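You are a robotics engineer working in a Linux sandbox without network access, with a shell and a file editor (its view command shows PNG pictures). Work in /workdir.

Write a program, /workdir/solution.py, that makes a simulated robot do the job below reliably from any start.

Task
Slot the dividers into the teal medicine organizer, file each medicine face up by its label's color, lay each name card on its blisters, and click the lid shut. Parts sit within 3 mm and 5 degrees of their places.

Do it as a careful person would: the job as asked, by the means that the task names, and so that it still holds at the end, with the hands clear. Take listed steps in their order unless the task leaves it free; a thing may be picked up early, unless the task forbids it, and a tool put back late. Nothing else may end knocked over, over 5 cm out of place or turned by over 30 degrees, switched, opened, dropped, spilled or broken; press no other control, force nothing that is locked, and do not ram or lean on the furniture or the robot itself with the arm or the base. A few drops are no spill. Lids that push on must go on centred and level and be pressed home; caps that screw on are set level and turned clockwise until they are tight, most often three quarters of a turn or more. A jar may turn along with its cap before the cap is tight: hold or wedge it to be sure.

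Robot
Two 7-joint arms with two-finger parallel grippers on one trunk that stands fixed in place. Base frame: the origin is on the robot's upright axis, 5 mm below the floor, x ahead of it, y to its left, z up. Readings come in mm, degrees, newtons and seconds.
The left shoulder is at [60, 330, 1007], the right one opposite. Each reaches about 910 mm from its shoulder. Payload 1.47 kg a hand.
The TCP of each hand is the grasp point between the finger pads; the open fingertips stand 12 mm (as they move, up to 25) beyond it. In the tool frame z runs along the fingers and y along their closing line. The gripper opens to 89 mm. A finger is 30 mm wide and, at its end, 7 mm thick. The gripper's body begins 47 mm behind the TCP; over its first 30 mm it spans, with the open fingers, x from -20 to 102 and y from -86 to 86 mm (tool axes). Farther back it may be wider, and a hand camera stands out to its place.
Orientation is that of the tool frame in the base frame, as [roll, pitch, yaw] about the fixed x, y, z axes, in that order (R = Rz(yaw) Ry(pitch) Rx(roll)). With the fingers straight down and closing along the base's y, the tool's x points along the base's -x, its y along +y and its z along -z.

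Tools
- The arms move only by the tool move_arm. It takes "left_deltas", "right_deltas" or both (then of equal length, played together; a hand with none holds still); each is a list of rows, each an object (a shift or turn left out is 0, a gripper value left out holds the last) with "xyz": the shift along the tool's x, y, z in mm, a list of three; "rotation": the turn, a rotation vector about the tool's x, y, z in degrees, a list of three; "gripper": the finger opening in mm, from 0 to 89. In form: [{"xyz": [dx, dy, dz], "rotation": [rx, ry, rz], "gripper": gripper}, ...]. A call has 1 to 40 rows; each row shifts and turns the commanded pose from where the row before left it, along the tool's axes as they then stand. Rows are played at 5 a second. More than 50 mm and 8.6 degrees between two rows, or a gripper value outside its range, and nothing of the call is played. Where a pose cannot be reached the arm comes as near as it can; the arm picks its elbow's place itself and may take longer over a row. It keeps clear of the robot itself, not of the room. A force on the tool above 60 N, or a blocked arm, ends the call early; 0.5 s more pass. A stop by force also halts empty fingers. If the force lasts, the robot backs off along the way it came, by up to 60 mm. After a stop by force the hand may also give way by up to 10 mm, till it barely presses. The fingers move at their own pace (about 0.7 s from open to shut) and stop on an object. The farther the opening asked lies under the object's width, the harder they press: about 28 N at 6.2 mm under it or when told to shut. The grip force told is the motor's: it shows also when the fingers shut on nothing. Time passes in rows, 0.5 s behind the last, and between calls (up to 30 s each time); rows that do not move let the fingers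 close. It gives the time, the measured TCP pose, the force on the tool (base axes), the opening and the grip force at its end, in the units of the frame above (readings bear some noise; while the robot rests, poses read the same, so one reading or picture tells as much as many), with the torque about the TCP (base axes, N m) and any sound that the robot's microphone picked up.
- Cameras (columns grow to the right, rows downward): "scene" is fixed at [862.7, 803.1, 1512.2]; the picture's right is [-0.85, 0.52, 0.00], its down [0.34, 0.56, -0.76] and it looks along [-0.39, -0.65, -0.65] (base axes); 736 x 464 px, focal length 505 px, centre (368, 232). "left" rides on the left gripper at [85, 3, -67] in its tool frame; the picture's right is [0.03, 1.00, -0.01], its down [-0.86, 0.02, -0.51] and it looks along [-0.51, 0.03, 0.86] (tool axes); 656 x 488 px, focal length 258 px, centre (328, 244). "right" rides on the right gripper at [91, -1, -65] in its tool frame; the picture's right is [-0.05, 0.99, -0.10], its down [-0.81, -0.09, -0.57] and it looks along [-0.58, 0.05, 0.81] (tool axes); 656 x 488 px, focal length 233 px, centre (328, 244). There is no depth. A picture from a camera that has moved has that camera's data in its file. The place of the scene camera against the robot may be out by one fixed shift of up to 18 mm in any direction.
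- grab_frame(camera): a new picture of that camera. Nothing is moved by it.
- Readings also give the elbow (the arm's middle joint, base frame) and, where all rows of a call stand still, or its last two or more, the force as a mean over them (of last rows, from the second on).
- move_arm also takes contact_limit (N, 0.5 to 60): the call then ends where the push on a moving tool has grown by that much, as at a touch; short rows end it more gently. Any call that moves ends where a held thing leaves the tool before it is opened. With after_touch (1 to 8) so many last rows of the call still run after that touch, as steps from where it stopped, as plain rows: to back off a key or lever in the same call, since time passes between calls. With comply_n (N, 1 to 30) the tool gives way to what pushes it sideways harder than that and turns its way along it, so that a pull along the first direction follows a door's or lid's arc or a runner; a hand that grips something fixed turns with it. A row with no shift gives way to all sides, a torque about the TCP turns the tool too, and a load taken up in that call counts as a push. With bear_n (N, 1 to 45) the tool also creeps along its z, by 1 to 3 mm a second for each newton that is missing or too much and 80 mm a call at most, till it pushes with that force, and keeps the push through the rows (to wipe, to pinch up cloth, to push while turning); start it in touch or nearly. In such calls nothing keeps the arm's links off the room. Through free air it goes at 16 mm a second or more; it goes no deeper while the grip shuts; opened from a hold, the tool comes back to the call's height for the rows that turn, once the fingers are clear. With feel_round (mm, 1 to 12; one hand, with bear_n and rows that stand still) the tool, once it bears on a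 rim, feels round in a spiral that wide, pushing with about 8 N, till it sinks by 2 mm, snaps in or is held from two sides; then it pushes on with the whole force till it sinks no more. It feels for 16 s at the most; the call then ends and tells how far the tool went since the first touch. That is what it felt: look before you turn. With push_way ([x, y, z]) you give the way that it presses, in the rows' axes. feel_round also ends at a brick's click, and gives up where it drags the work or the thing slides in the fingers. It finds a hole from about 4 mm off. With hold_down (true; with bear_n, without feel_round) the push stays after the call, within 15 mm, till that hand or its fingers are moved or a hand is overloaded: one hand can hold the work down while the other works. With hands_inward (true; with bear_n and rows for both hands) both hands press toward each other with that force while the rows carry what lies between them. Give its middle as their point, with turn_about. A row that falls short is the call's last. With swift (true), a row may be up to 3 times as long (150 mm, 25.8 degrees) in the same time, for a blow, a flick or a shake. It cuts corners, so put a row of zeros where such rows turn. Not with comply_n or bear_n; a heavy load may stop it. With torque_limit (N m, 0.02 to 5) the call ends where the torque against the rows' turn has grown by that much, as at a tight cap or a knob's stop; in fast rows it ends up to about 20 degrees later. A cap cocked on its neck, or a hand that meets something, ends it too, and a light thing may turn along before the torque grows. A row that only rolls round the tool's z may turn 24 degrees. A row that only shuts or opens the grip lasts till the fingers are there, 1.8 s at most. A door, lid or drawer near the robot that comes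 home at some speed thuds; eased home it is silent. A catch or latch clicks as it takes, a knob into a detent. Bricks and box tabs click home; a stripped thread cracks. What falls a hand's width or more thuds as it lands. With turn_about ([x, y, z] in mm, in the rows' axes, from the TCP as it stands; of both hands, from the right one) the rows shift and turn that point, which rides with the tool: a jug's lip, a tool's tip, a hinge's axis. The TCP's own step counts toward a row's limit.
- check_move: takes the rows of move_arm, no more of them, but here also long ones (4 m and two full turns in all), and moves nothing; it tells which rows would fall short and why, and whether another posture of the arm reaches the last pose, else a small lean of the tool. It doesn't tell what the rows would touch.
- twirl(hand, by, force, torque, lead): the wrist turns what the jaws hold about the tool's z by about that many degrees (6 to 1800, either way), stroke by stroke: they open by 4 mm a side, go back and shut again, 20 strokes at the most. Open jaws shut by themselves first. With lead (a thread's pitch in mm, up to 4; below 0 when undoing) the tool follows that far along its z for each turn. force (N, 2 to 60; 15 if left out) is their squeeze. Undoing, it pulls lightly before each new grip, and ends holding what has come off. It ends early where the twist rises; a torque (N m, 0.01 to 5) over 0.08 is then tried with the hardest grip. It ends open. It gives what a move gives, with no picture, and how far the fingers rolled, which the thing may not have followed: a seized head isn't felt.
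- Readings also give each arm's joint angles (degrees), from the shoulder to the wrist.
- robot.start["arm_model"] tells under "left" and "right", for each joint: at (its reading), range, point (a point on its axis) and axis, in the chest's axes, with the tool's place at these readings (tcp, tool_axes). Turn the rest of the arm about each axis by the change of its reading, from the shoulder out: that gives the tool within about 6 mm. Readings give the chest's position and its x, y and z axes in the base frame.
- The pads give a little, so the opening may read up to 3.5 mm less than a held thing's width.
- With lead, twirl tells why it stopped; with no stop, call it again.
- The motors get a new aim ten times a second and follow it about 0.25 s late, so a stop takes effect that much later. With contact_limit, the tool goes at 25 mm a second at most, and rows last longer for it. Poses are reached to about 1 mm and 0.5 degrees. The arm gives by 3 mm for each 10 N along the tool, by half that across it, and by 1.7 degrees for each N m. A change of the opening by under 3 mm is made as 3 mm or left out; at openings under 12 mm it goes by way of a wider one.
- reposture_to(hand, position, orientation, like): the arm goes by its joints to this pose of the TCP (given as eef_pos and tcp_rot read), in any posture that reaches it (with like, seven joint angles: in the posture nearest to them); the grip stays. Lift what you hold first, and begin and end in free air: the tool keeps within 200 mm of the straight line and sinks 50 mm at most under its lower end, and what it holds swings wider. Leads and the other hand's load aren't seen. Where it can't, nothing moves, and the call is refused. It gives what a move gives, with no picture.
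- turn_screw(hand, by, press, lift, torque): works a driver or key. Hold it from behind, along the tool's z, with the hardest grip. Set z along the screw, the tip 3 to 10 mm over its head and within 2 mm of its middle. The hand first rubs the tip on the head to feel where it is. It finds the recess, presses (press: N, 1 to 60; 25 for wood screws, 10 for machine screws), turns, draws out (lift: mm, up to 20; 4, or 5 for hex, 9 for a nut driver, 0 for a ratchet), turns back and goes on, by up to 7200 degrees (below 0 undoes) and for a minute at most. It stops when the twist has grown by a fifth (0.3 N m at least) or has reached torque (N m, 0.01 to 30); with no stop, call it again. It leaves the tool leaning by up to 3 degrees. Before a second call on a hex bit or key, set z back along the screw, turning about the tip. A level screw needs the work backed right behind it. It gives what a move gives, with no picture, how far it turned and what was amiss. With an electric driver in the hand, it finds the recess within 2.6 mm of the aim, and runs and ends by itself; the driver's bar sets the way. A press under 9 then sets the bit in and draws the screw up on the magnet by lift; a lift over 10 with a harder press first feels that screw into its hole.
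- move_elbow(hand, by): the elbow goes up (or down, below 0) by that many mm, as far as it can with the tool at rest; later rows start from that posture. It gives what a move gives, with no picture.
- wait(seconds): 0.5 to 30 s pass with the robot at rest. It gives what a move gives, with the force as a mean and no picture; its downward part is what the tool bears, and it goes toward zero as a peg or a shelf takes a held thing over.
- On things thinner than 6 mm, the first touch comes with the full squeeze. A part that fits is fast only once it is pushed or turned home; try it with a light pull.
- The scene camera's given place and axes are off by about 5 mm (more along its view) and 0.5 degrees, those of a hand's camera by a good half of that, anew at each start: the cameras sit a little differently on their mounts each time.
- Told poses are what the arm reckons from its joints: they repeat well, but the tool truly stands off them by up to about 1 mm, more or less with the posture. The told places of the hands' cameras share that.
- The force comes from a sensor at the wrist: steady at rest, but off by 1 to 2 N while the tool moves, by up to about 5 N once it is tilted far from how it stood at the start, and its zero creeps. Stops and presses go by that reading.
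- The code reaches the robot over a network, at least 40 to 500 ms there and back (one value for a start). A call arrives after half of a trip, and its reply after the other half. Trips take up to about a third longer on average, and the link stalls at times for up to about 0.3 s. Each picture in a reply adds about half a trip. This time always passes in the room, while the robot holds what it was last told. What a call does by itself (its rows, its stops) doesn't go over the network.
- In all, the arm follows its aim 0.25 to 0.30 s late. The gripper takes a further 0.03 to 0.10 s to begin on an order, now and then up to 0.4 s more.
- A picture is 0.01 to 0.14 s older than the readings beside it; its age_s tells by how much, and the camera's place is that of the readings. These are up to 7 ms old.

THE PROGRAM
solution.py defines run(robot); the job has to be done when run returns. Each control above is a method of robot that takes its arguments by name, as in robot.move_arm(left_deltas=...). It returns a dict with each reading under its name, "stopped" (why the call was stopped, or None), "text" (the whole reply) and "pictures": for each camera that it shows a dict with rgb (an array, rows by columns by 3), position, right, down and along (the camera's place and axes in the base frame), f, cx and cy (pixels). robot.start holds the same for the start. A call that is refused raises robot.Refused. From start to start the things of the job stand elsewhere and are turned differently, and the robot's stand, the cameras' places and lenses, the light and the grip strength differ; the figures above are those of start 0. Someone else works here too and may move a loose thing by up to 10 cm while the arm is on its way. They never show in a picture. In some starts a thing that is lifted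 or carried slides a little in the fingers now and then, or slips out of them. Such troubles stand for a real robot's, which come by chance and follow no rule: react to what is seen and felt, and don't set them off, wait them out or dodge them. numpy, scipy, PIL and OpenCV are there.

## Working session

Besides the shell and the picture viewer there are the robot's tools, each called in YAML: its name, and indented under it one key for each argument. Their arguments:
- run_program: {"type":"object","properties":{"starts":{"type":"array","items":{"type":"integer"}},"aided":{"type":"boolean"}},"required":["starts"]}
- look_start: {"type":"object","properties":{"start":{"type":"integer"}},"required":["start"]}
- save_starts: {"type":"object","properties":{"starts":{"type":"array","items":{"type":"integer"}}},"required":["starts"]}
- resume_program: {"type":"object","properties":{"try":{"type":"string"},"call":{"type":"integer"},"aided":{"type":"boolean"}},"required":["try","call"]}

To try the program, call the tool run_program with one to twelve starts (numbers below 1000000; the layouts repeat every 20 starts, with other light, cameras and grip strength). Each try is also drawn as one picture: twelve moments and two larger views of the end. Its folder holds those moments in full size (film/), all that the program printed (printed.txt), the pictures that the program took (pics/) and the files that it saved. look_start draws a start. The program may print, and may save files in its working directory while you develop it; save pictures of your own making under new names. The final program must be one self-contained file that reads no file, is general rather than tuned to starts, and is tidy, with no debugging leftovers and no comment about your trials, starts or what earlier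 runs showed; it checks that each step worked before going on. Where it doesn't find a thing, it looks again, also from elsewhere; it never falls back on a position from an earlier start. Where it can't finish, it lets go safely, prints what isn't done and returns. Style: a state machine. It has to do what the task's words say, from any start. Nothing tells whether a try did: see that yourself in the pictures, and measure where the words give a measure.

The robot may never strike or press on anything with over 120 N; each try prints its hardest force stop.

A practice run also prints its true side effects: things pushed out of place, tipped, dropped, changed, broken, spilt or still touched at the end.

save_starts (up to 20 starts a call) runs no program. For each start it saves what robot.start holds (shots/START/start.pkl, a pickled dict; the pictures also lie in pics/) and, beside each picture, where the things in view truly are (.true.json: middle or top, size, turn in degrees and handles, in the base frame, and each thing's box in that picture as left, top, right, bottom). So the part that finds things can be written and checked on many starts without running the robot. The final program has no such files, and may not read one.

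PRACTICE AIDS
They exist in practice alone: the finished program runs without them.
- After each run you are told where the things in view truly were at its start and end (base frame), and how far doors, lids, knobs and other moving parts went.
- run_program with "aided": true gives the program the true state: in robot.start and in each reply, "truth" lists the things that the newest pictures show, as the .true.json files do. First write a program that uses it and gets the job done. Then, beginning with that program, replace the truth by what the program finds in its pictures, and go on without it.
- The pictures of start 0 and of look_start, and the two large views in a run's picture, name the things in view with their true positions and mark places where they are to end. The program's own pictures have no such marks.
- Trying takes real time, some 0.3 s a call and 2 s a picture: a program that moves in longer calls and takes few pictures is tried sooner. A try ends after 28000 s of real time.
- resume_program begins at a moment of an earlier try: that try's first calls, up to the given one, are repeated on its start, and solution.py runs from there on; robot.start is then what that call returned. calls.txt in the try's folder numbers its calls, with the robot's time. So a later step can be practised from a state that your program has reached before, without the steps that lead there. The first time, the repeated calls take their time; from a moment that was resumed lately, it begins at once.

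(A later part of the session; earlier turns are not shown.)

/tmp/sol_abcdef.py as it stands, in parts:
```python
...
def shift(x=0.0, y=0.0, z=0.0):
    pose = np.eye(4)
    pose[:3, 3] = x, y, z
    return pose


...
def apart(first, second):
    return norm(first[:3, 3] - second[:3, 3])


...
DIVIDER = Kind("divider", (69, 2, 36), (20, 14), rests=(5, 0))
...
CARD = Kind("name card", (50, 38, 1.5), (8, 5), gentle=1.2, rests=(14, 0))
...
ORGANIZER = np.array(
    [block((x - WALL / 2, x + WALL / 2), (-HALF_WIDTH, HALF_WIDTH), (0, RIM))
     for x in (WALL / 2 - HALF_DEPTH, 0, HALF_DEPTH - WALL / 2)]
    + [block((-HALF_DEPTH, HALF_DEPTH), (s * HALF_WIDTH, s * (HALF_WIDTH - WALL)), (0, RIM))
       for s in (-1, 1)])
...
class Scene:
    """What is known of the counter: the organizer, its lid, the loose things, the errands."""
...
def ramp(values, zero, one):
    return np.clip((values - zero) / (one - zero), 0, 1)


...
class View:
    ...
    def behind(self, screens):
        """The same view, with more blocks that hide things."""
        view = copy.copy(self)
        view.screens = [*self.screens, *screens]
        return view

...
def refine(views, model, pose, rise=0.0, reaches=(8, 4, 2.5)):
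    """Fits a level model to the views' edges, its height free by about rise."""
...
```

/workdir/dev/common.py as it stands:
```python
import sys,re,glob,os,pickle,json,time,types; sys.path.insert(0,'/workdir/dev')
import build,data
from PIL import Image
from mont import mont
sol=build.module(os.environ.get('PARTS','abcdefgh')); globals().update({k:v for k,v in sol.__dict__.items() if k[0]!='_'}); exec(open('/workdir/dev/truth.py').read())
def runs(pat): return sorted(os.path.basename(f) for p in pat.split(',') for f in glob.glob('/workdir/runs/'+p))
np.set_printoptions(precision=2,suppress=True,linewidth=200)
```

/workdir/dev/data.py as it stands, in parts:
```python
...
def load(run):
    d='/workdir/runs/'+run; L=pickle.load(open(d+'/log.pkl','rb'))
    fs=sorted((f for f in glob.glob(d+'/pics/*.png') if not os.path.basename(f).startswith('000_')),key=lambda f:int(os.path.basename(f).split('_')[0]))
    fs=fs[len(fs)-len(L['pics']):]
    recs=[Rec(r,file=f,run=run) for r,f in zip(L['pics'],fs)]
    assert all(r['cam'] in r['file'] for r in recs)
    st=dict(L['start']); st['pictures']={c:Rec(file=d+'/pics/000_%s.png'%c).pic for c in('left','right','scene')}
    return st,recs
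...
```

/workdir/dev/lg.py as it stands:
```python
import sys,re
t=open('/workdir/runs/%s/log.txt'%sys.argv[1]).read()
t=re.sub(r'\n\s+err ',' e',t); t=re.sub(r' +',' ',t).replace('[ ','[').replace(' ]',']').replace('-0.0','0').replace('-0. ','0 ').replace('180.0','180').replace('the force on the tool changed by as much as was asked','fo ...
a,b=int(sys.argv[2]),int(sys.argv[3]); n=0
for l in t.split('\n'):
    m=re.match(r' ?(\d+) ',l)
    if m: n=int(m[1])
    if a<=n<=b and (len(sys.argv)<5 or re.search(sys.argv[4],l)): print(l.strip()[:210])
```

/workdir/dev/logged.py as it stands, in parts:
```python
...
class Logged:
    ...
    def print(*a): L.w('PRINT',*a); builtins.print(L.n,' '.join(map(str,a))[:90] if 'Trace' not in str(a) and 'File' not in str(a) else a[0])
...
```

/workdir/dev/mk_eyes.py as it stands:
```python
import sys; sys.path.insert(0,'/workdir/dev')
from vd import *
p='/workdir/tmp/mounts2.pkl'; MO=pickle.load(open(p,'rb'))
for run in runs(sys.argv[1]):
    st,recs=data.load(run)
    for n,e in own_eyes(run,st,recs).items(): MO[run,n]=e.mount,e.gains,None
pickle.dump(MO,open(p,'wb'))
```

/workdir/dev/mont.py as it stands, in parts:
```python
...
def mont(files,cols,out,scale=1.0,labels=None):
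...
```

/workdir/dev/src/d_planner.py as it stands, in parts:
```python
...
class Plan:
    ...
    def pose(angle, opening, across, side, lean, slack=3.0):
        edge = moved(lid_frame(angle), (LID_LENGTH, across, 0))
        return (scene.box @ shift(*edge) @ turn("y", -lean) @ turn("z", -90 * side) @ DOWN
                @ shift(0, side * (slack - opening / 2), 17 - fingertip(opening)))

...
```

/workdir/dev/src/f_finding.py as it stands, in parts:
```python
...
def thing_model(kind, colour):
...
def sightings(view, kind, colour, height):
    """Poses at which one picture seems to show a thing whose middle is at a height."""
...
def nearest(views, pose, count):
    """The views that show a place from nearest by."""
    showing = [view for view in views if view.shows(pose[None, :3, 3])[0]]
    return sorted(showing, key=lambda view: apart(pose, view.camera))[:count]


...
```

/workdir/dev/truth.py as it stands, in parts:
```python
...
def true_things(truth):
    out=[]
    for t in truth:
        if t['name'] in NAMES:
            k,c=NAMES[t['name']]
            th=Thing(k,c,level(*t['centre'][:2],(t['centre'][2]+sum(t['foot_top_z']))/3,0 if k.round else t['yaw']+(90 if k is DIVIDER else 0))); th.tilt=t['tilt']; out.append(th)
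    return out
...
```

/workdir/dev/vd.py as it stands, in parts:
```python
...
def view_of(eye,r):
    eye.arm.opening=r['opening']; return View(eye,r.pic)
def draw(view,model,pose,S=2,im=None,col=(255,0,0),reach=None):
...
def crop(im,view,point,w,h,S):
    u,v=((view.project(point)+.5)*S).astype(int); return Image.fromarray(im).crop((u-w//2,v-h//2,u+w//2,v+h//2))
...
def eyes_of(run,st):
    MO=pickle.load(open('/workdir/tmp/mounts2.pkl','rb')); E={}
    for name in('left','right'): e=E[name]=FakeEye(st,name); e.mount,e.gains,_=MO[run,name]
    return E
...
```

run_program:
  starts: [201,202,204,206,209,213]
  aided: true

```text
start 201: the program ran to its end; ended at 411 s after 209 calls; force stops 0; side effects: none; picture: runs/011_start201/film.png
truly, at the start (base frame, mm): teal medicine organizer middle [537.0, 139.0, 850.0], turned -90.0 degrees; white divider middle [496.0, -84.0, 852.0], turned 93.0 degrees; white divider middle [498.0, -116.0, 852.0], turned 93.0 degrees; white divider middle [499.0, -148.0, 852.0], turned 93.0 degrees; white divider middle [501.0, -180.0, 852.0], turned 93.0 degrees; cold and cough carton middle [600.0, 419.0, 841.0], turned 138.0 degrees; antacid tub middle [446.0, 296.0, 845.0], turned -154.0 degrees; lip gel pot middle [495.0, 454.0, 841.0], turned 22.0 degrees; blue blister bundle middle [546.0, 498.0, 839.0], turned -180.0 degrees; cramp relief card middle [615.0, -231.0, 844.0], turned -102.0 degrees; green blister bundle middle [436.0, 406.0, 839.0], turned -87.0 degrees; gas relief card middle [650.0, -62.0, 844.0], turned -102.0 degrees; pink blister bundle middle [590.0, 348.0, 839.0], turned -177.0 degrees; allergy relief card middle [633.0, -146.0, 844.0], turned -102.0 degrees; divider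 holder middle [498.0, -132.0, 836.0], turned -87.0 degrees; teal medicine organizer lid middle [658.0, 140.0, 940.0], turned to 122.0 degrees (shut 0.0, open 122.0)
truly, at the end (base frame, mm): teal medicine organizer middle [537.0, 139.0, 850.0], turned -90.0 degrees; white divider middle [528.0, -22.0, 830.0], turned 65.0 degrees; white divider middle [496.0, -46.0, 832.0], turned 27.0 degrees; white divider middle [470.0, -3.0, 830.0], turned -161.0 degrees; white divider middle [575.0, 76.0, 834.0], turned -16.0 degrees; cold and cough carton middle [600.0, 419.0, 841.0], turned 138.0 degrees; antacid tub middle [516.0, 202.0, 852.0], turned -180.0 degrees; lip gel pot middle [569.0, 74.0, 847.0], turned 15.0 degrees; blue blister bundle middle [439.0, 357.0, 839.0], turned -15.0 degrees; cramp relief card middle [615.0, -231.0, 844.0], turned -102.0 degrees; green blister bundle middle [482.0, 206.0, 843.0], turned -90.0 degrees; gas relief card middle [650.0, -62.0, 844.0], turned -102.0 degrees; pink blister bundle middle [592.0, 380.0, 839.0], turned 141.0 degrees; allergy relief card middle [633.0, -146.0, 844.0], turned -102.0 degrees; teal medicine organizer lid middle [658.0, 140.0, 940.0], turned to 122.0 degrees (shut 0.0, open 122.0); divider holder middle [498.0, -132.0, 836.0], turned -87.0 degrees
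truly, parts that move: teal medicine organizer lid turns from 0 (shut) to 122 (open) degrees: 122 at the start, 122 to 122 on the way, 122 at the end; scale tare button slides from 0 (shut) to 2 (open) mm: -0 at the start, -0 to -0 on the way, -0 at the end; thermometer key slides from 0 (shut) to 2 (open) mm: -0 at the start, -0 to -0 on the way, -0 at the end; print key slides from 0 (shut) to 2 (open) mm: -0 at the start, -0 to -0 on the way, -0 at the end
35 carry: the white divider slipped out of the fingers
45 carry: the white divider slipped out of the fingers
81 carry: the white divider slipped out of the fingers
91 carry: the white divider slipped out of the fingers
126 carry: the purple tub slipped out of the fingers
154 carry: the green blister bundle slipped out of the fingers
165 carry: the blue blister bundle slipped out of the fingers
175 grasp: the pink blister bundle slipped out of the fingers
182 grasp: the hand met something on its way to the red carton
209 Not done: white divider, white divider, white divider, white divider, red carton, purple t

start 202: the program ran to its end; ended at 557 s after 261 calls; force stops 0; side effects: none; picture: runs/011_start202/film.png
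truly, at the start (base frame, mm): teal medicine organizer middle [475.0, 122.0, 842.0], turned -83.0 degrees; white divider middle [462.0, -45.0, 844.0], turned 89.0 degrees; white divider middle [461.0, -77.0, 844.0], turned 89.0 degrees; white divider middle [461.0, -109.0, 844.0], turned 89.0 degrees; white divider middle [464.0, -163.0, 839.0], turned 93.0 degrees; cold and cough carton middle [594.0, 310.0, 833.0], turned -50.0 degrees; antacid tub middle [524.0, 379.0, 837.0], turned -127.0 degrees; lip gel pot middle [431.0, 325.0, 833.0], turned -109.0 degrees; blue blister bundle middle [449.0, 452.0, 831.0], turned -35.0 degrees; cramp relief card middle [601.0, -146.0, 835.0], turned -90.0 degrees; green blister bundle middle [655.0, 490.0, 831.0], turned 179.0 degrees; gas relief card middle [601.0, 13.0, 835.0], turned -90.0 degrees; pink blister bundle middle [509.0, 286.0, 831.0], turned 46.0 degrees; allergy relief card middle [601.0, -67.0, 835.0], turned -90.0 degrees; teal medicine organizer lid middle [595.0, 137.0, 932.0], turned to 122.0 degrees (shut 0.0, open 122.0); divider holder middle [461.0, -93.0, 828.0], turned -91.0 degrees
truly, at the end (base frame, mm): teal medicine organizer middle [475.0, 122.0, 842.0], turned -83.0 degrees; white divider middle [462.0, -44.0, 844.0], turned 89.0 degrees; white divider middle [463.0, -8.0, 847.0], turned 100.0 degrees; white divider middle [519.0, 98.0, 826.0], turned 57.0 degrees; white divider middle [444.0, -16.0, 831.0], turned 89.0 degrees; cold and cough carton middle [550.0, 278.0, 837.0], turned -144.0 degrees; antacid tub middle [498.0, 164.0, 844.0], turned -158.0 degrees; lip gel pot middle [519.0, 49.0, 838.0], turned -110.0 degrees; blue blister bundle middle [392.0, 304.0, 837.0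], turned -39.0 degrees; cramp relief card middle [601.0, -146.0, 835.0], turned -90.0 degrees; green blister bundle middle [439.0, 117.0, 835.0], turned 97.0 degrees; gas relief card middle [439.0, 120.0, 847.0], turned -84.0 degrees; pink blister bundle middle [513.0, 301.0, 831.0], turned 33.0 degrees; allergy relief card middle [601.0, -67.0, 835.0], turned -90.0 degrees; teal medicine organizer lid middle [595.0, 137.0, 932.0], turned to 122.0 degrees (shut 0.0, open 122.0); divider holder middle [461.0, -93.0, 828.0], turned -91.0 degrees
truly, parts that move: teal medicine organizer lid turns from 0 (shut) to 122 (open) degrees: 122 at the start, 122 to 122 on the way, 122 at the end; scale tare button slides from 0 (shut) to 2 (open) mm: -0 at the start, -0 to -0 on the way, -0 at the end; thermometer key slides from 0 (shut) to 1 (open) mm: -0 at the start, -0 to -0 on the way, -0 at the end; next name key slides from 0 (shut) to 2 (open) mm: -0 at the start, -0 to -0 on the way, -0 at the end; print key slides from 0 (shut) to 2 (open) mm: -0 at the start, -0 to -0 on the way, -0 at the end; printer power key slides from 0 (shut) to 2 (open) mm: -0 at the start, -0 to -0 on the way, -0 at the end
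34 grasp: the white divider slipped out of the fingers
70 carry: the white divider slipped out of the fingers
80 carry: the white divider slipped out of the fingers
116 carry: the white divider slipped out of the fingers
167 carry: the purple tub slipped out of the fingers
178 carry: the blue blister bundle slipped out of the fingers
205 grasp: the pink blister bundle slipped out of the fingers
216 carry: the red carton slipped out of the fingers
261 Not done: white divider, white divider, white divider, white divider, red carton, purple t

start 204: the program ran to its end; ended at 380 s after 229 calls; force stops 0; side effects: mc divider was dropped, not set down; picture: runs/011_start204/film.png
truly, at the start (base frame, mm): teal medicine organizer middle [419.0, 71.0, 847.0], turned -91.0 degrees; white divider middle [368.0, -128.0, 844.0], turned 93.0 degrees; white divider middle [352.0, -179.0, 849.0], turned 96.0 degrees; white divider middle [356.0, -211.0, 849.0], turned 96.0 degrees; white divider middle [359.0, -243.0, 849.0], turned 96.0 degrees; cold and cough carton middle [566.0, 210.0, 838.0], turned -94.0 degrees; antacid tub middle [505.0, 416.0, 842.0], turned 99.0 degrees; lip gel pot middle [382.0, 253.0, 838.0], turned -84.0 degrees; blue blister bundle middle [437.0, 320.0, 837.0], turned 35.0 degrees; cramp relief card middle [446.0, -271.0, 841.0], turned -101.0 degrees; green blister bundle middle [533.0, 302.0, 837.0], turned -11.0 degrees; gas relief card middle [478.0, -104.0, 841.0], turned -101.0 degrees; pink blister bundle middle [443.0, 237.0, 837.0], turned -144.0 degrees; allergy relief card middle [462.0, -188.0, 841.0], turned -101.0 degrees; teal medicine organizer lid middle [539.0, 68.0, 938.0], turned to 122.0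 degrees (shut 0.0, open 122.0); divider holder middle [354.0, -195.0, 834.0], turned -84.0 degrees
truly, at the end (base frame, mm): teal medicine organizer middle [419.0, 71.0, 847.0], turned -91.0 degrees; white divider middle [364.0, -127.0, 844.0], turned 93.0 degrees; white divider middle [374.0, -85.0, 827.0], turned -67.0 degrees; white divider middle [352.0, -211.0, 849.0], turned 96.0 degrees; white divider middle [457.0, 108.0, 848.0], turned -92.0 degrees; cold and cough carton middle [458.0, 146.0, 842.0], turned -92.0 degrees; antacid tub middle [507.0, 415.0, 842.0], turned 100.0 degrees; lip gel pot middle [454.0, -4.0, 843.0], turned -62.0 degrees; blue blister bundle middle [413.0, 295.0, 837.0], turned 59.0 degrees; cramp relief card middle [446.0, -271.0, 841.0], turned -101.0 degrees; green blister bundle middle [394.0, 21.0, 846.0], turned 85.0 degrees; gas relief card middle [478.0, -104.0, 841.0], turned -101.0 degrees; pink blister bundle middle [367.0, 96.0, 854.0], turned 176.0 degrees; allergy relief card middle [462.0, -188.0, 841.0], turned -101.0 degrees; teal medicine organizer lid middle [539.0, 68.0, 938.0], turned to 122.0 degrees (shut 0.0, open 122.0); divider holder middle [354.0, -195.0, 834.0], turned -85.0 degrees
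truly, parts that move: teal medicine organizer lid turns from 0 (shut) to 122 (open) degrees: 122 at the start, 122 to 122 on the way, 122 at the end; scale tare button slides from 0 (shut) to 2 (open) mm: -0 at the start, -0 to -0 on the way, -0 at the end; thermometer key slides from 0 (shut) to 1 (open) mm: -0 at the start, -0 to -0 on the way, -0 at the end; next name key slides from 0 (shut) to 2 (open) mm: -0 at the start, -0 to -0 on the way, -0 at the end; print key slides from 0 (shut) to 2 (open) mm: -0 at the start, -0 to -0 on the way, -0 at the end; printer power key slides from 0 (shut) to 2 (open) mm: -0 at the start, -0 to -0 on the way, -0 at the end
50 grasp: the white divider slipped out of the fingers
60 carry: the white divider slipped out of the fingers
96 carry: the white divider slipped out of the fingers
146 grasp: the purple tub slipped out of the fingers
158 carry: the blue blister bundle slipped out of the fingers
169 carry: the pink blister bundle slipped out of the fingers
229 Not done: white divider, white divider, white divider, purple tub, blue blister bundle, gr

start 206: the program ran to its end; ended at 430 s after 245 calls; force stops 0; side effects: none; picture: runs/011_start206/film.png
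truly, at the start (base frame, mm): teal medicine organizer middle [554.0, 30.0, 843.0], turned -100.0 degrees; white divider middle [487.0, -170.0, 845.0], turned 88.0 degrees; white divider middle [486.0, -202.0, 845.0], turned 88.0 degrees; white divider middle [485.0, -234.0, 845.0], turned 88.0 degrees; white divider middle [484.0, -266.0, 845.0], turned 88.0 degrees; cold and cough carton middle [572.0, 197.0, 834.0], turned 70.0 degrees; antacid tub middle [713.0, 251.0, 838.0], turned 80.0 degrees; lip gel pot middle [650.0, 194.0, 834.0], turned 10.0 degrees; blue blister bundle middle [529.0, 330.0, 833.0], turned -127.0 degrees; cramp relief card middle [574.0, -330.0, 838.0], turned -103.0 degrees; green blister bundle middle [633.0, 415.0, 833.0], turned -158.0 degrees; gas relief card middle [608.0, -181.0, 838.0], turned -103.0 degrees; pink blister bundle middle [648.0, 275.0, 833.0], turned -34.0 degrees; allergy relief card middle [591.0, -256.0, 838.0], turned -103.0 degrees; divider holder middle [486.0, -218.0, 830.0], turned -92.0 degrees; teal medicine organizer lid middle [673.0, 9.0, 933.0], turned to 122.0 degrees (shut 0.0, open 122.0)
truly, at the end (base frame, mm): teal medicine organizer middle [554.0, 30.0, 843.0], turned -100.0 degrees; white divider middle [488.0, -167.0, 845.0], turned 89.0 degrees; white divider middle [490.0, -185.0, 843.0], turned 89.0 degrees; white divider middle [454.0, -105.0, 823.0], turned -12.0 degrees; white divider middle [485.0, -263.0, 845.0], turned 89.0 degrees; cold and cough carton middle [572.0, 197.0, 834.0], turned 70.0 degrees; antacid tub middle [590.0, 24.0, 842.0], turned 125.0 degrees; lip gel pot middle [716.0, 130.0, 834.0], turned 9.0 degrees; blue blister bundle middle [527.0, 218.0, 838.0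], turned -70.0 degrees; cramp relief card middle [574.0, -330.0, 838.0], turned -103.0 degrees; green blister bundle middle [517.0, 37.0, 837.0], turned -100.0 degrees; gas relief card middle [607.0, -181.0, 838.0], turned -103.0 degrees; pink blister bundle middle [505.0, -38.0, 837.0], turned -99.0 degrees; allergy relief card middle [505.0, -37.0, 848.0], turned -100.0 degrees; teal medicine organizer lid middle [673.0, 9.0, 933.0], turned to 122.0 degrees (shut 0.0, open 122.0); divider holder middle [486.0, -217.0, 830.0], turned -91.0 degrees
truly, parts that move: teal medicine organizer lid turns from 0 (shut) to 122 (open) degrees: 122 at the start, 122 to 122 on the way, 122 at the end; scale tare button slides from 0 (shut) to 2 (open) mm: -0 at the start, -0 to -0 on the way, -0 at the end; printer power key slides from 0 (shut) to 2 (open) mm: -0 at the start, -0 to -0 on the way, -0 at the end; next name key slides from 0 (shut) to 2 (open) mm: -0 at the start, -0 to -0 on the way, -0 at the end; print key slides from 0 (shut) to 2 (open) mm: -0 at the start, -0 to -0 on the way, -0 at the end; left drawer slides from 0 (shut) to 340 (open) mm: 0 at the start, 0 to 0 on the way, 0 at the end
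34 grasp: the white divider slipped out of the fingers
43 grasp: the white divider slipped out of the fingers
79 carry: the white divider slipped out of the fingers
88 approach: the white divider is not where it was
138 grasp: the fingers missed the yellow pot
149 carry: the blue blister bundle slipped out of the fingers
189 grasp: the hand met something on its way to the red carton
217 grasp: the green name card slipped out of the fingers
245 Not done: white divider, white divider, white divider, white divider, red carton, yellow p

start 209: the program ran to its end; ended at 571 s after 324 calls; force stops 0; side effects: mc cramp was dropped, not set down; picture: runs/011_start209/film.png
truly, at the start (base frame, mm): teal medicine organizer middle [430.0, -10.0, 844.0], turned -87.0 degrees; white divider middle [384.0, -173.0, 846.0], turned 98.0 degrees; white divider middle [389.0, -205.0, 846.0], turned 98.0 degrees; white divider middle [393.0, -236.0, 846.0], turned 98.0 degrees; white divider middle [398.0, -268.0, 846.0], turned 98.0 degrees; cold and cough carton middle [477.0, 166.0, 835.0], turned -10.0 degrees; antacid tub middle [376.0, 195.0, 839.0], turned -144.0 degrees; lip gel pot middle [362.0, 307.0, 835.0], turned -78.0 degrees; blue blister bundle middle [551.0, 355.0, 834.0], turned 73.0 degrees; cramp relief card middle [529.0, -345.0, 838.0], turned -85.0 degrees; green blister bundle middle [376.0, 373.0, 834.0], turned -109.0 degrees; gas relief card middle [516.0, -192.0, 838.0], turned -85.0 degrees; pink blister bundle middle [474.0, 242.0, 834.0], turned 90.0 degrees; allergy relief card middle [523.0, -268.0, 838.0], turned -85.0 degrees; teal medicine organizer lid middle [551.0, -5.0, 934.0], turned to 122.0 degrees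 (shut 0.0, open 122.0); divider holder middle [391.0, -221.0, 831.0], turned -82.0 degrees
truly, at the end (base frame, mm): 
truly, parts that move: teal medicine organizer lid turns from 0 (shut) to 122 (open) degrees: 122 at the start, 122 to 122 on the way, 122 at the end; scale tare button slides from 0 (shut) to 2 (open) mm: -0 at the start, -0 to -0 on the way, -0 at the end; print key slides from 0 (shut) to 2 (open) mm: -0 at the start, -0 to -0 on the way, -0 at the end; next name key slides from 0 (shut) to 2 (open) mm: -0 at the start, -0 to -0 on the way, -0 at the end; thermometer key slides from 0 (shut) to 2 (open) mm: -0 at the start, -0 to -0 on the way, -0 at the end; printer power key slides from 0 (shut) to 2 (open) mm: -0 at the start, -0 to -0 on the way, -0 at the end
34 grasp: the white divider slipped out of the fingers
44 carry: the white divider slipped out of the fingers
70 choose: no white divider is seen where a hand can take it
95 choose: no white divider is seen where a hand can take it
120 choose: no white divider is seen where a hand can take it
145 choose: no white divider is seen where a hand can take it
170 choose: no white divider is seen where a hand can take it
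195 choose: no white divider is seen where a hand can take it
229 carry: the purple tub slipped out of the fingers
239 carry: the yellow pot slipped out of the fingers
267 carry: the pink blister bundle slipped out of the fingers
278 carry: the blue blister bundle slipped out of the fingers
286 grasp: the hand met something on its way to the red carton
297 carry: the green name card slipped out of the fingers
324 Not done: white divider, white divider, white divider, white divider, red carton, purple t

start 213: the program ran to its end; ended at 207 s after 113 calls; force stops 0; side effects: none; picture: runs/011_start213/film.png
truly, at the start (base frame, mm): teal medicine organizer middle [538.0, 91.0, 833.0], turned -87.0 degrees; white divider middle [542.0, -85.0, 835.0], turned 73.0 degrees; white divider middle [532.0, -116.0, 835.0], turned 73.0 degrees; white divider middle [522.0, -147.0, 835.0], turned 73.0 degrees; white divider middle [513.0, -177.0, 835.0], turned 73.0 degrees; cold and cough carton middle [546.0, 462.0, 824.0], turned -95.0 degrees; antacid tub middle [603.0, 278.0, 828.0], turned 22.0 degrees; lip gel pot middle [462.0, 454.0, 824.0], turned -110.0 degrees; blue blister bundle middle [463.0, 378.0, 823.0], turned -117.0 degrees; cramp relief card middle [686.0, -240.0, 827.0], turned -69.0 degrees; green blister bundle middle [557.0, 351.0, 823.0], turned -155.0 degrees; gas relief card middle [627.0, -86.0, 827.0], turned -69.0 degrees; pink blister bundle middle [522.0, 270.0, 823.0], turned -149.0 degrees; allergy relief card middle [657.0, -163.0, 827.0], turned -69.0 degrees; divider holder middle [527.0, -131.0, 820.0], turned -107.0 degrees; teal medicine organizer lid middle [659.0, 97.0, 924.0], turned to 122.0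 degrees (shut 0.0, open 122.0)
truly, at the end (base frame, mm): teal medicine organizer middle [538.0, 91.0, 833.0], turned -87.0 degrees; white divider middle [543.0, -87.0, 835.0], turned 73.0 degrees; white divider middle [503.0, 99.0, 817.0], turned -178.0 degrees; white divider middle [578.0, 55.0, 834.0], turned 93.0 degrees; white divider middle [511.0, -177.0, 835.0], turned 73.0 degrees; cold and cough carton middle [546.0, 462.0, 824.0], turned -95.0 degrees; antacid tub middle [603.0, 278.0, 828.0], turned 22.0 degrees; lip gel pot middle [462.0, 454.0, 824.0], turned -110.0 degrees; blue blister bundle middle [463.0, 378.0, 823.0], turned -117.0 degrees; cramp relief card middle [686.0, -240.0, 827.0], turned -69.0 degrees; green blister bundle middle [557.0, 351.0, 823.0], turned -155.0 degrees; gas relief card middle [627.0, -86.0, 827.0], turned -69.0 degrees; pink blister bundle middle [522.0, 270.0, 823.0], turned -149.0 degrees; allergy relief card middle [657.0, -163.0, 827.0], turned -69.0 degrees; sponge middle [666.0, 549.0, 829.0]
truly, parts that move: teal medicine organizer lid turns from 0 (shut) to 122 (open) degrees: 122 at the start, 122 to 122 on the way, 122 at the end; scale tare button slides from 0 (shut) to 2 (open) mm: -0 at the start, -0 to -0 on the way, -0 at the end; printer power key slides from 0 (shut) to 2 (open) mm: -0 at the start, -0 to -0 on the way, -0 at the end
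34 grasp: the white divider slipped out of the fingers
44 carry: the white divider slipped out of the fingers
80 carry: the white divider slipped out of the fingers
89 grasp: the white divider slipped out of the fingers
91 search: the right hand fell short
92 search: the right hand fell short
93 search: the right hand fell short
94 search: the right hand fell short
95 search: the right hand fell short
96 search: the right hand fell short
97 search: the right hand fell short
98 search: the right hand fell short
99 search: the right hand fell short
100 search: the right hand fell short
101 search: the right hand fell short
102 search: the right hand fell short
103 search: the right hand fell short
104 search: the right hand fell short
105 search: the right hand fell short
106 search: the right hand fell short
107 search: the right hand fell short
108 search: the right hand fell short
109 search: the right hand fell short
110 search: the right hand fell short
111 search: the right hand fell short
112 search: the right hand fell short
113 Not done: white divider, white divider, white divider, white divider, red carton, purple t
```

```bash
cd /workdir && python3 dev/lg.py 011_start201 178 183 | cut -c1-190; python3 dev/lg.py 011_start206 187 189 | cut -c1-190;  python3 dev/lg.py 011_start213 66 93 '^[0-9]+ [0-9.]+ r' | cut -c1-190; python3 dev/mk_eyes.py '011*'; cat > dev/t_drops.py <<'E'
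import sys; sys.path.insert(0,'/workdir/dev')
from vd import *
ims=[];lab=[]
for run in runs(sys.argv[1]):
    st,recs=data.load(run); E=eyes_of(run,st); R=[r for r in recs if r['state'] in('search','swing_lid')][-12:]; V=[view_of(E[r['cam']],r) for r in R]; B=R[-1]['box']; U=[]
    for t in sum((true_things(r['truth']) for r in R),[]):
        if t.tilt>4 and all(apart(t.pose,u.pose)>4 for u in U):
            U.append(t); N=nearest(V,t.pose,3)
            for v in N[:1]+N[2:]: ims.append(crop(draw(v,None,None),v,t.pose[:3,3],190,190,2)); lab.append('%s %s t%d z%.0f'%(run[9:],t.kind.name[:4],t.tilt,t.pose[2,3]-B[2,3]))
mont(ims,8,'/workdir/tmp/m.png',1,lab)
E
python3 dev/t_drops.py '011*'
```

```text
178 pic left
179 352.6 l n3 598.6 420.0 929.7 | -179.9 0.0 138.5 | F 0.4 -0.3 0.1 | g 50.0 o 49.6 0.1 el 1269 j2 -20 j3 -144 tw 318 e[0.8 0.6 0.8] [0.1 0 -0.3]
180 pic left
FIT carton 0.81 228 off 204.6 41.8 E [0.4 -0.1 0.6] 0.5
-- grasp
181 356.3 l n11 599.9 419.1 877.4 | -179.8 -0.1 138.4 | F 0.3 0.0 0.0 | g o 49.6 0.1 el 1258 j2 -24 j3 -147 tw 320 cont=4 e[-0.3 -0.1 0.3] [0.2 0.1 0.1]
182 357.7 l n2 600.1 419.7 874.1 | -179.8 0.0 138.4 | F 0.1 0.1 0.7 | g o 50.0 0.1 el 1257 j2 -24 j3 -146 tw 320 cont=3 STOP row 2 (left hand): force; the commanded pose now lies on the row'
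PRINT grasp: the hand met something on its way to the red carton
-- let_go
183 360.1 l n7 599.8 418.9 935.5 | -179.9 0.0 138.4 | F 0.2 -0.2 -0.2 | g 54.0 o 53.6 0.2 el 1269 j2 -20 j3 -143 tw 318 e[-0.3 -1. 0.6] [-0.1 0. 0.]
-- search
-- swing_lid
187 328.1 l n3 572.2 198.5 923.0 | -179.7 0.1 -109.3 | F -0.4 0.6 0.0 | g 50.0 o 49.6 0.2 el 1157 j2 -60 j3 -87 tw 123 e[-0.1 0.5 0.2] [0.3 -0.1 -0.1]
188 pic left
FIT carton 0.86 240 off 104.0 10.1 E [0.8 -1. 0.4] 0.2
-- grasp
189 331.3 l n11 573.2 197.5 877.2 | 179.7 0.0 -109.9 | F -0.4 0.2 0.5 | g o 49.9 0.2 el 1142 j2 -62 j3 -92 tw 124 cont=4 STOP row 11 (left hand): force; the commanded pose now lies on the ro
PRINT grasp: the hand met something on its way to the red carton
-- let_go
```

View /workdir/tmp/m.png

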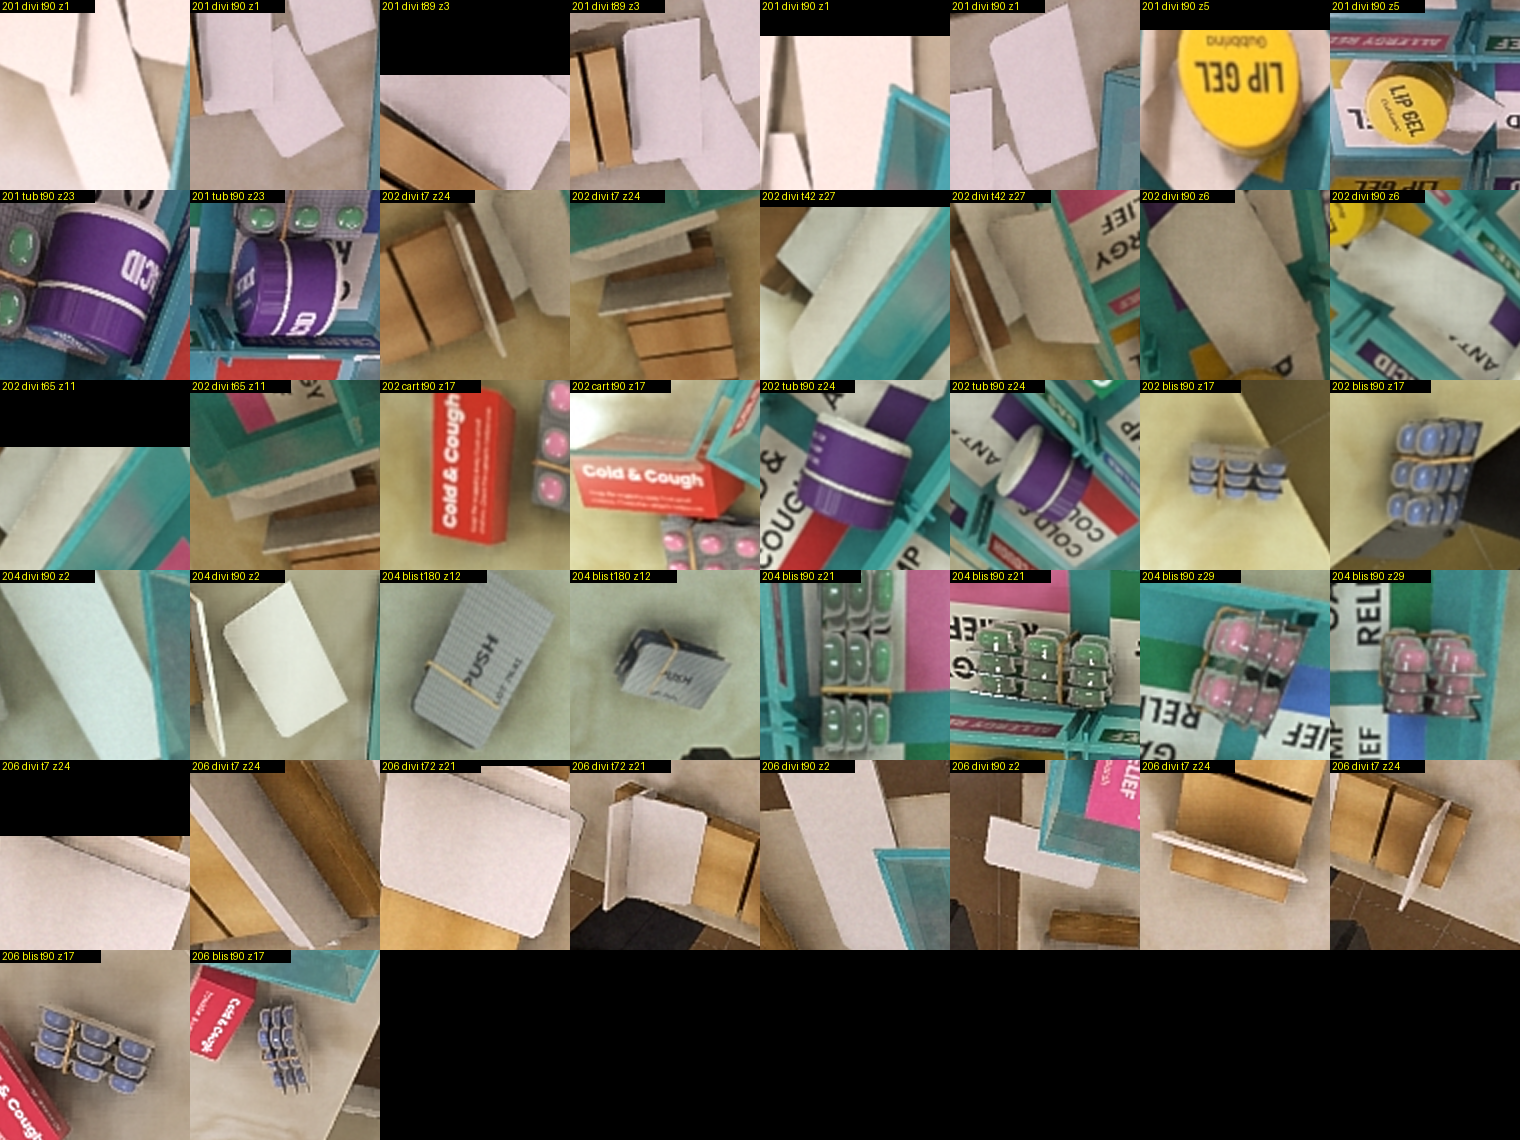

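```bash
cd /workdir && cat > dev/post.py <<'E'
import sys,re
for l in open('/workdir/runs/%s/log.txt'%sys.argv[1]):
    m=re.match(r' *(\d+) +[\d.]+ (\w) n\d+ +(\S+) (\S+) (\S+) \| (\S+) (\S+) .* el (\S+) (?:j1 \S+ )?j2 (\S+) j3 (\S+) tw (\S+)',l)
    if m and m[2]==sys.argv[2] and int(sys.argv[3])<=int(m[1])<=int(sys.argv[4]): print('%s:(%.0f,%.0f,%.0f) el%s j2 %s j3 %s tw%s'%(m[1],*map(float,m.groups()[2:5]),*m.groups()[7:]),end=' | ')
print()
E
python3 dev/post.py 011_start213 r 55 93; python3 dev/post.py 011_start201 l 0 125; python3 dev/lg.py 011_start213 90 92 | cut -c1-250; grep -c . runs/011_start209/log.txt; python3 dev/lg.py 011_start209 40 324 'BOX' | awk '{print $2,$3,$5}' | tr '\n' '|'
```

```text
56:(523,1,963) el1256 j2 25 j3 -46 tw138 | 58:(302,-541,1074) el1217 j2 -52 j3 -44 tw187 | 72:(559,-176,945) el1189 j2 -52 j3 -89 tw69 | 74:(531,-116,921) el1184 j2 -53 j3 -91 tw77 | 76:(532,-116,865) el1168 j2 -56 j3 -96 tw79 | 77:(532,-117,858) el1166 j2 -56 j3 -97 tw79 | 78:(532,-117,858) el1166 j2 -56 j3 -97 tw79 | 79:(532,-117,919) el1186 j2 -52 j3 -91 tw77 | 80:(506,87,919) el1128 j2 -65 j3 -94 tw75 | 81:(506,86,927) el1131 j2 -64 j3 -93 tw75 | 82:(599,-52,946) el1141 j2 -62 j3 -93 tw76 | 84:(540,-84,920) el1144 j2 -63 j3 -87 tw83 | 86:(540,-86,865) el1125 j2 -66 j3 -92 tw84 | 87:(541,-86,858) el1122 j2 -66 j3 -92 tw84 | 88:(540,-86,858) el1122 j2 -67 j3 -92 tw84 | 89:(541,-86,920) el1142 j2 -63 j3 -87 tw82 | 90:(541,-86,981) el1164 j2 -59 j3 -83 tw80 | 91:(522,70,965) el1137 j2 -64 j3 -90 tw128 | 92:(524,69,965) el1137 j2 -64 j3 -90 tw128 | 93:(524,70,965) el1137 j2 -64 j3 -90 tw128 | 
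2:(555,143,976) el1283 j2 12 j3 -29 tw40 | 4:(494,399,1010) el1302 j2 -10 j3 -43 tw46 | 6:(553,470,1009) el1289 j2 10 j3 -48 tw75 | 8:(613,469,1008) el1252 j2 28 j3 -56 tw145 | 10:(664,330,1010) el1230 j2 34 j3 -48 tw146 | 12:(504,199,978) el1301 j2 -2 j3 -43 tw122 | 14:(299,541,1087) el1237 j2 -47 j3 -40 tw151 | 60:(539,168,979) el1288 j2 12 j3 -60 tw71 | 62:(496,339,1008) el1292 j2 -19 j3 -62 tw75 | 64:(667,400,1008) el1217 j2 38 j3 -54 tw24 | 66:(556,470,1009) el1250 j2 34 j3 -86 tw96 | 68:(627,330,1008) el1209 j2 45 j3 -82 tw133 | 70:(517,230,979) el1238 j2 40 j3 -100 tw120 | 72:(300,540,1087) el1252 j2 42 j3 -144 tw124 | 106:(518,118,978) el1253 j2 32 j3 -86 tw86 | 108:(446,288,1019) el1280 j2 29 j3 -131 tw20 | 110:(536,561,1050) el1281 j2 -15 j3 -127 tw69 | 112:(656,469,1028) el1226 j2 -35 j3 -136 tw132 | 114:(435,468,1008) el1297 j2 19 j3 -142 tw129 | 116:(558,210,980) el1286 j2 -13 j3 -125 tw58 | 118:(512,313,954) el1302 j2 4 j3 -127 tw60 | 120:(447,295,929) el1296 j2 19 j3 -135 tw54 | 122:(446,296,876) el1300 j2 13 j3 -130 tw56 | 123:(446,297,867) el1301 j2 11 j3 -128 tw58 | 124:(446,297,867) el1301 j2 11 j3 -128 tw58 | 125:(446,297,930) el1296 j2 19 j3 -134 tw54 | 
90 179.5 r n7 541.2 -86.3 981.4 | 179.7 -0.2 163.0 | F 0.0 0.0 0.1 | g 25.9 o 26.1 0.1 el 1164 j2 -59 j3 -83 tw 80 e[0.3 0 0.4] [0 0. 0.]
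-- search
91 181.6 r n8 522.5 70.0 964.9 | 179.9 -0.3 124.0 | F -0.2 -0.4 0.0 | g 89.0 o 88.8 0.0 el 1137 j2 -64 j3 -90 tw 128
TEXT right hand out of reach, approached as far as the arm can: row 6 (row 6: joint 1 at its end (1 is at the shoulder); short by 13.0 mm and 3.0 degrees) e[-38.9 -11.3 -3.5] [-0.1 0.3 -10.1]
PRINT search: the right hand fell short
-- let_go
-- search
92 182.5 r n3 523.6 69.4 964.9 | 179.9 -0.3 123.5 | F -0.1 0.1 0.1 | g 89.0 o 88.8 0.0 el 1137 j2 -64 j3 -90 tw 128
TEXT right hand out of reach, approached as far as the arm can: row 1 (row 1: joint 1 at its end (1 is at the shoulder); short by 20.0 mm and 5.0 degrees) e[-39.9 -10.5 -3.5] [-0.1 0.3 -9.6]
PRINT search: the right hand fell short
-- let_go
-- search
605
0.93 631 1.2|0.94 652 2.1|0.93 638 0.9|0.92 632 2.2|0.92 636 0.9|0.94 652 1.8|0.94 650 0.4|0.92 632 1.5|0.93 611 0.5|0.93 637 1.8|0.94 620 0.7|0.91 628 1.7|0.93 631 0.5|0.94 652 1.6|0.91 458 1.0|0.89 517 0.4|0.88 577 0.7|0.84 552 2.3|
```

```bash
cd /workdir && time python3 dev/t_survey.py '011*'; python3 - <<'E'
import sys; sys.path.insert(0,'/workdir/dev')
from vd import *
st,recs=data.load('011_start209'); print([len(r['truth'] or []) for r in recs]); print([(k,p[:3,3]) for k,c,p in recs[12]['things'] if 'divi' in k])
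print([(t.pose[:3,3],t.tilt) for r in recs[-12:-6] for t in true_things(r['truth']) if t.kind is DIVIDER][:4])
E
```

```text
missed ['204 holder 19', '209 holder None', '209 divider white 2']
['202 ivider 5.7 after 2', '209 e card 237.7 after 0', '209 ivider 5.0 after 0', '209 ivider 5.2 after 1']
blister bundle [0.56 0.57 0.59 0.62 0.62] false [0.17 0.16 0.15 0.14] 4
carton [0.25 0.28 0.33 0.37 0.44] false [0.18 0.15 0.15] 3
divider [0.44 0.52 0.55 0.57 0.63] false [] 0
name card [0.14 0.4  0.49 0.58 0.61] false [0.23 0.23 0.21 0.21 0.2  0.19 0.19 0.19] 14
pot [0.23 0.38 0.46 0.48 0.48] false [] 0
tub [0.24 0.25 0.35 0.38 0.39] false [] 0
[16, 16, 16, 16, 16, 16, 16, 16, 16, 16, 16, 16, 16, 16, 16, 16, 16, 16, 16, 16, 16, 16, 16, 16, 16, 16, 16, 16, 16, 16, 16, 16, 16, 16, 16, 16, 16, 16, 16, 16, 16, 16, 16, 16, 16, 16, 16, 16, 16, 16, 16, 16, 16, 16, 16, 16, 16, 16, 16, 16, 16, 16, 16, 16, 16, 16, 16, 16, 16, 16, 16, 16, 16, 16, 16, 16, 16, 16, 16, 16, 16, 16, 16, 16, 16, 16, 16, 16, 16, 16, 16, 16, 16, 16, 16, 16, 16, 16, 16, 16, 16, 16, 16, 16, 16, 16, 16, 16, 16, 16, 16, 16, 16, 0, 0, 0, 0, 0, 0, 0, 0, 0, 0, 0, 0, 0, 0, 0, 0]
[('divider', array([ 393.39, -236.15,  840.08])), ('divider', array([ 397.19, -268.47,  845.08]))]
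[]
real	1m43.773s
user	3m18.391s
sys	0m0.864s
```

```bash
cd /workdir && cat > /tmp/t1.py <<'E'
import sys; sys.path.insert(0,'/workdir/dev')
from vd import *
ims=[];lab=[]
run='011_start209'
st,recs=data.load(run); E=eyes_of(run,st); R=recs[:12]; B=recs[12]['box']; sc=Scene(box=B)
V=[view_of(E[r['cam']],r).behind(B@ORGANIZER) for r in R]
for t in true_things(R[7]['truth']):
    if t.kind in(DIVIDER,CARD):
        near=nearest(V,t.pose@shift(z=t.kind.size[2]/2),3); m=thing_model(t.kind,t.colour); f=refine(near,m,t.pose,rise=15,reaches=(6,4,2.5))
        print(t.colour,t.pose[:3,3],'%.2f %d'%(f.share,f.count),(inv(t.pose)@f.pose)[:3,3],[(V.index(v),'%.2f'%refine([v],m,f.pose,reaches=(2.5,)).share,int(apart(v.camera,t.pose))) for v in near],[i for i,v in enumerate(V) for p in sightings(v,t.kind,t.colour,t.pose[2,3]) if apart(p,t.pose)<8])
t=[t for t in true_things(R[7]['truth']) if t.kind is DIVIDER][0]
for v in nearest(V,t.pose@shift(z=18),4): ims.append(crop(draw(v,thing_model(DIVIDER,''),t.pose,reach=4),v,t.pose[:3,3],360,360,2)); lab.append(str(V.index(v)))
mont(ims,4,'/workdir/tmp/m.png',1,lab)
E
python3 /tmp/t1.py
```

```text
white [ 384. -173.  846.] 0.65 124 [-1.05  0.19  0.01] [(7, '0.94', 237), (0, '0.06', 249), (6, '1.00', 255)] [0, 0, 6, 6, 7, 7, 7, 9, 11]
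white [ 389. -205.  846.] 0.63 116 [ 0.78 -0.33 -0.17] [(7, '0.89', 232), (0, '0.28', 270), (6, '0.98', 278)] [0, 6, 6, 7, 7, 7, 9, 10, 10, 10, 11, 11, 11]
white [ 393. -236.  846.] 0.97 168 [-0.18  0.33 -3.67] [(8, '0.98', 229), (7, '0.95', 232), (0, '0.98', 292)] [0, 6, 7, 7, 8, 8, 10, 11]
white [ 398. -268.  846.] 0.77 164 [ 0.94  0.34 -2.48] [(8, '0.95', 227), (7, '0.95', 237), (9, '0.49', 305)] [7, 8, 8, 9]
blue [ 529.   -345.    838.33] 0.78 164 [ 0.05  0.81 -2.59] [(9, '1.00', 244), (8, '0.36', 259), (10, '0.99', 322)] [6, 7, 9, 10, 11]
green [ 516.   -192.    838.33] 0.94 173 [ 0.02  0.16 -2.33] [(8, '0.84', 247), (10, '1.00', 263), (9, '1.00', 272)] [0, 6, 7, 8, 9, 10, 11]
pink [ 523.   -268.    838.33] 0.66 139 [ 0.68  0.2  -1.67] [(8, '0.26', 242), (9, '1.00', 247), (10, '0.80', 283)] [7, 9, 10, 11]
```

View /workdir/tmp/m.png

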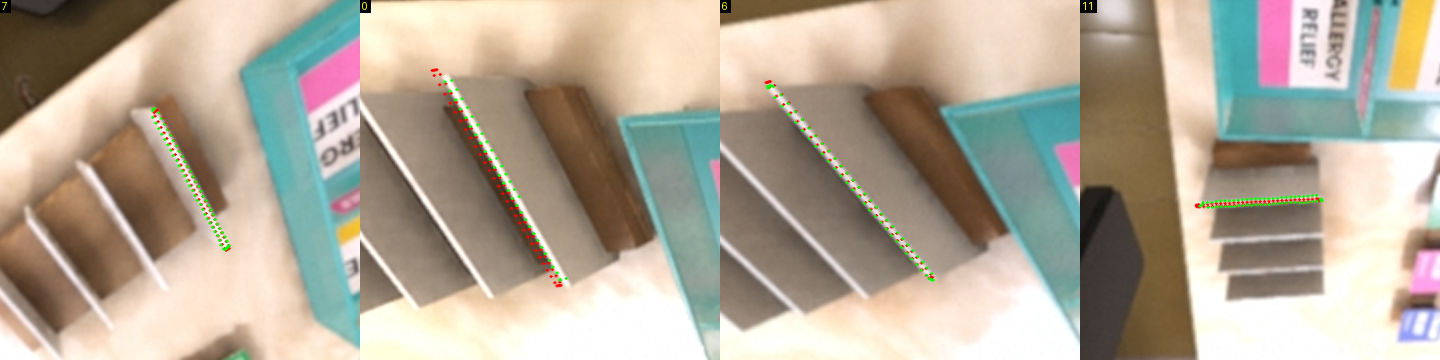

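```bash
cd /workdir
cat > /tmp/t1.py <<'E'
import sys; sys.path.insert(0,'/workdir/dev')
from vd import *
ims=[];lab=[]
for run,n in (('011_start201',117),('011_start202',128),('011_start204',100),('011_start206',83),('011_start213',57),('009_start118',114),('011_start209',48),('009_start113',12),('009_start116',12)):
    st,recs=data.load(run); E=eyes_of(run,st); r=[r for r in recs if r['n']>=n][0]; v=view_of(E[r['cam']],r)
    rgb=cv2.GaussianBlur(v.rgb,(0,0),.7)*np.float32(v.eye.gains); h,s,val=cv2.split(cv2.cvtColor(rgb,cv2.COLOR_RGB2HSV))
    t=ramp(s,.22,.03)*ramp(val,40,120)
    ims+=[Image.fromarray(np.uint8(np.clip(rgb,0,255))[:380]),Image.fromarray(np.uint8(t*255)[:380]).convert('RGB')]; lab+=[run,'']
mont(ims,4,'/workdir/tmp/m.png',.58,lab)
E
python3 /tmp/t1.py
```

```text
(no output)
```

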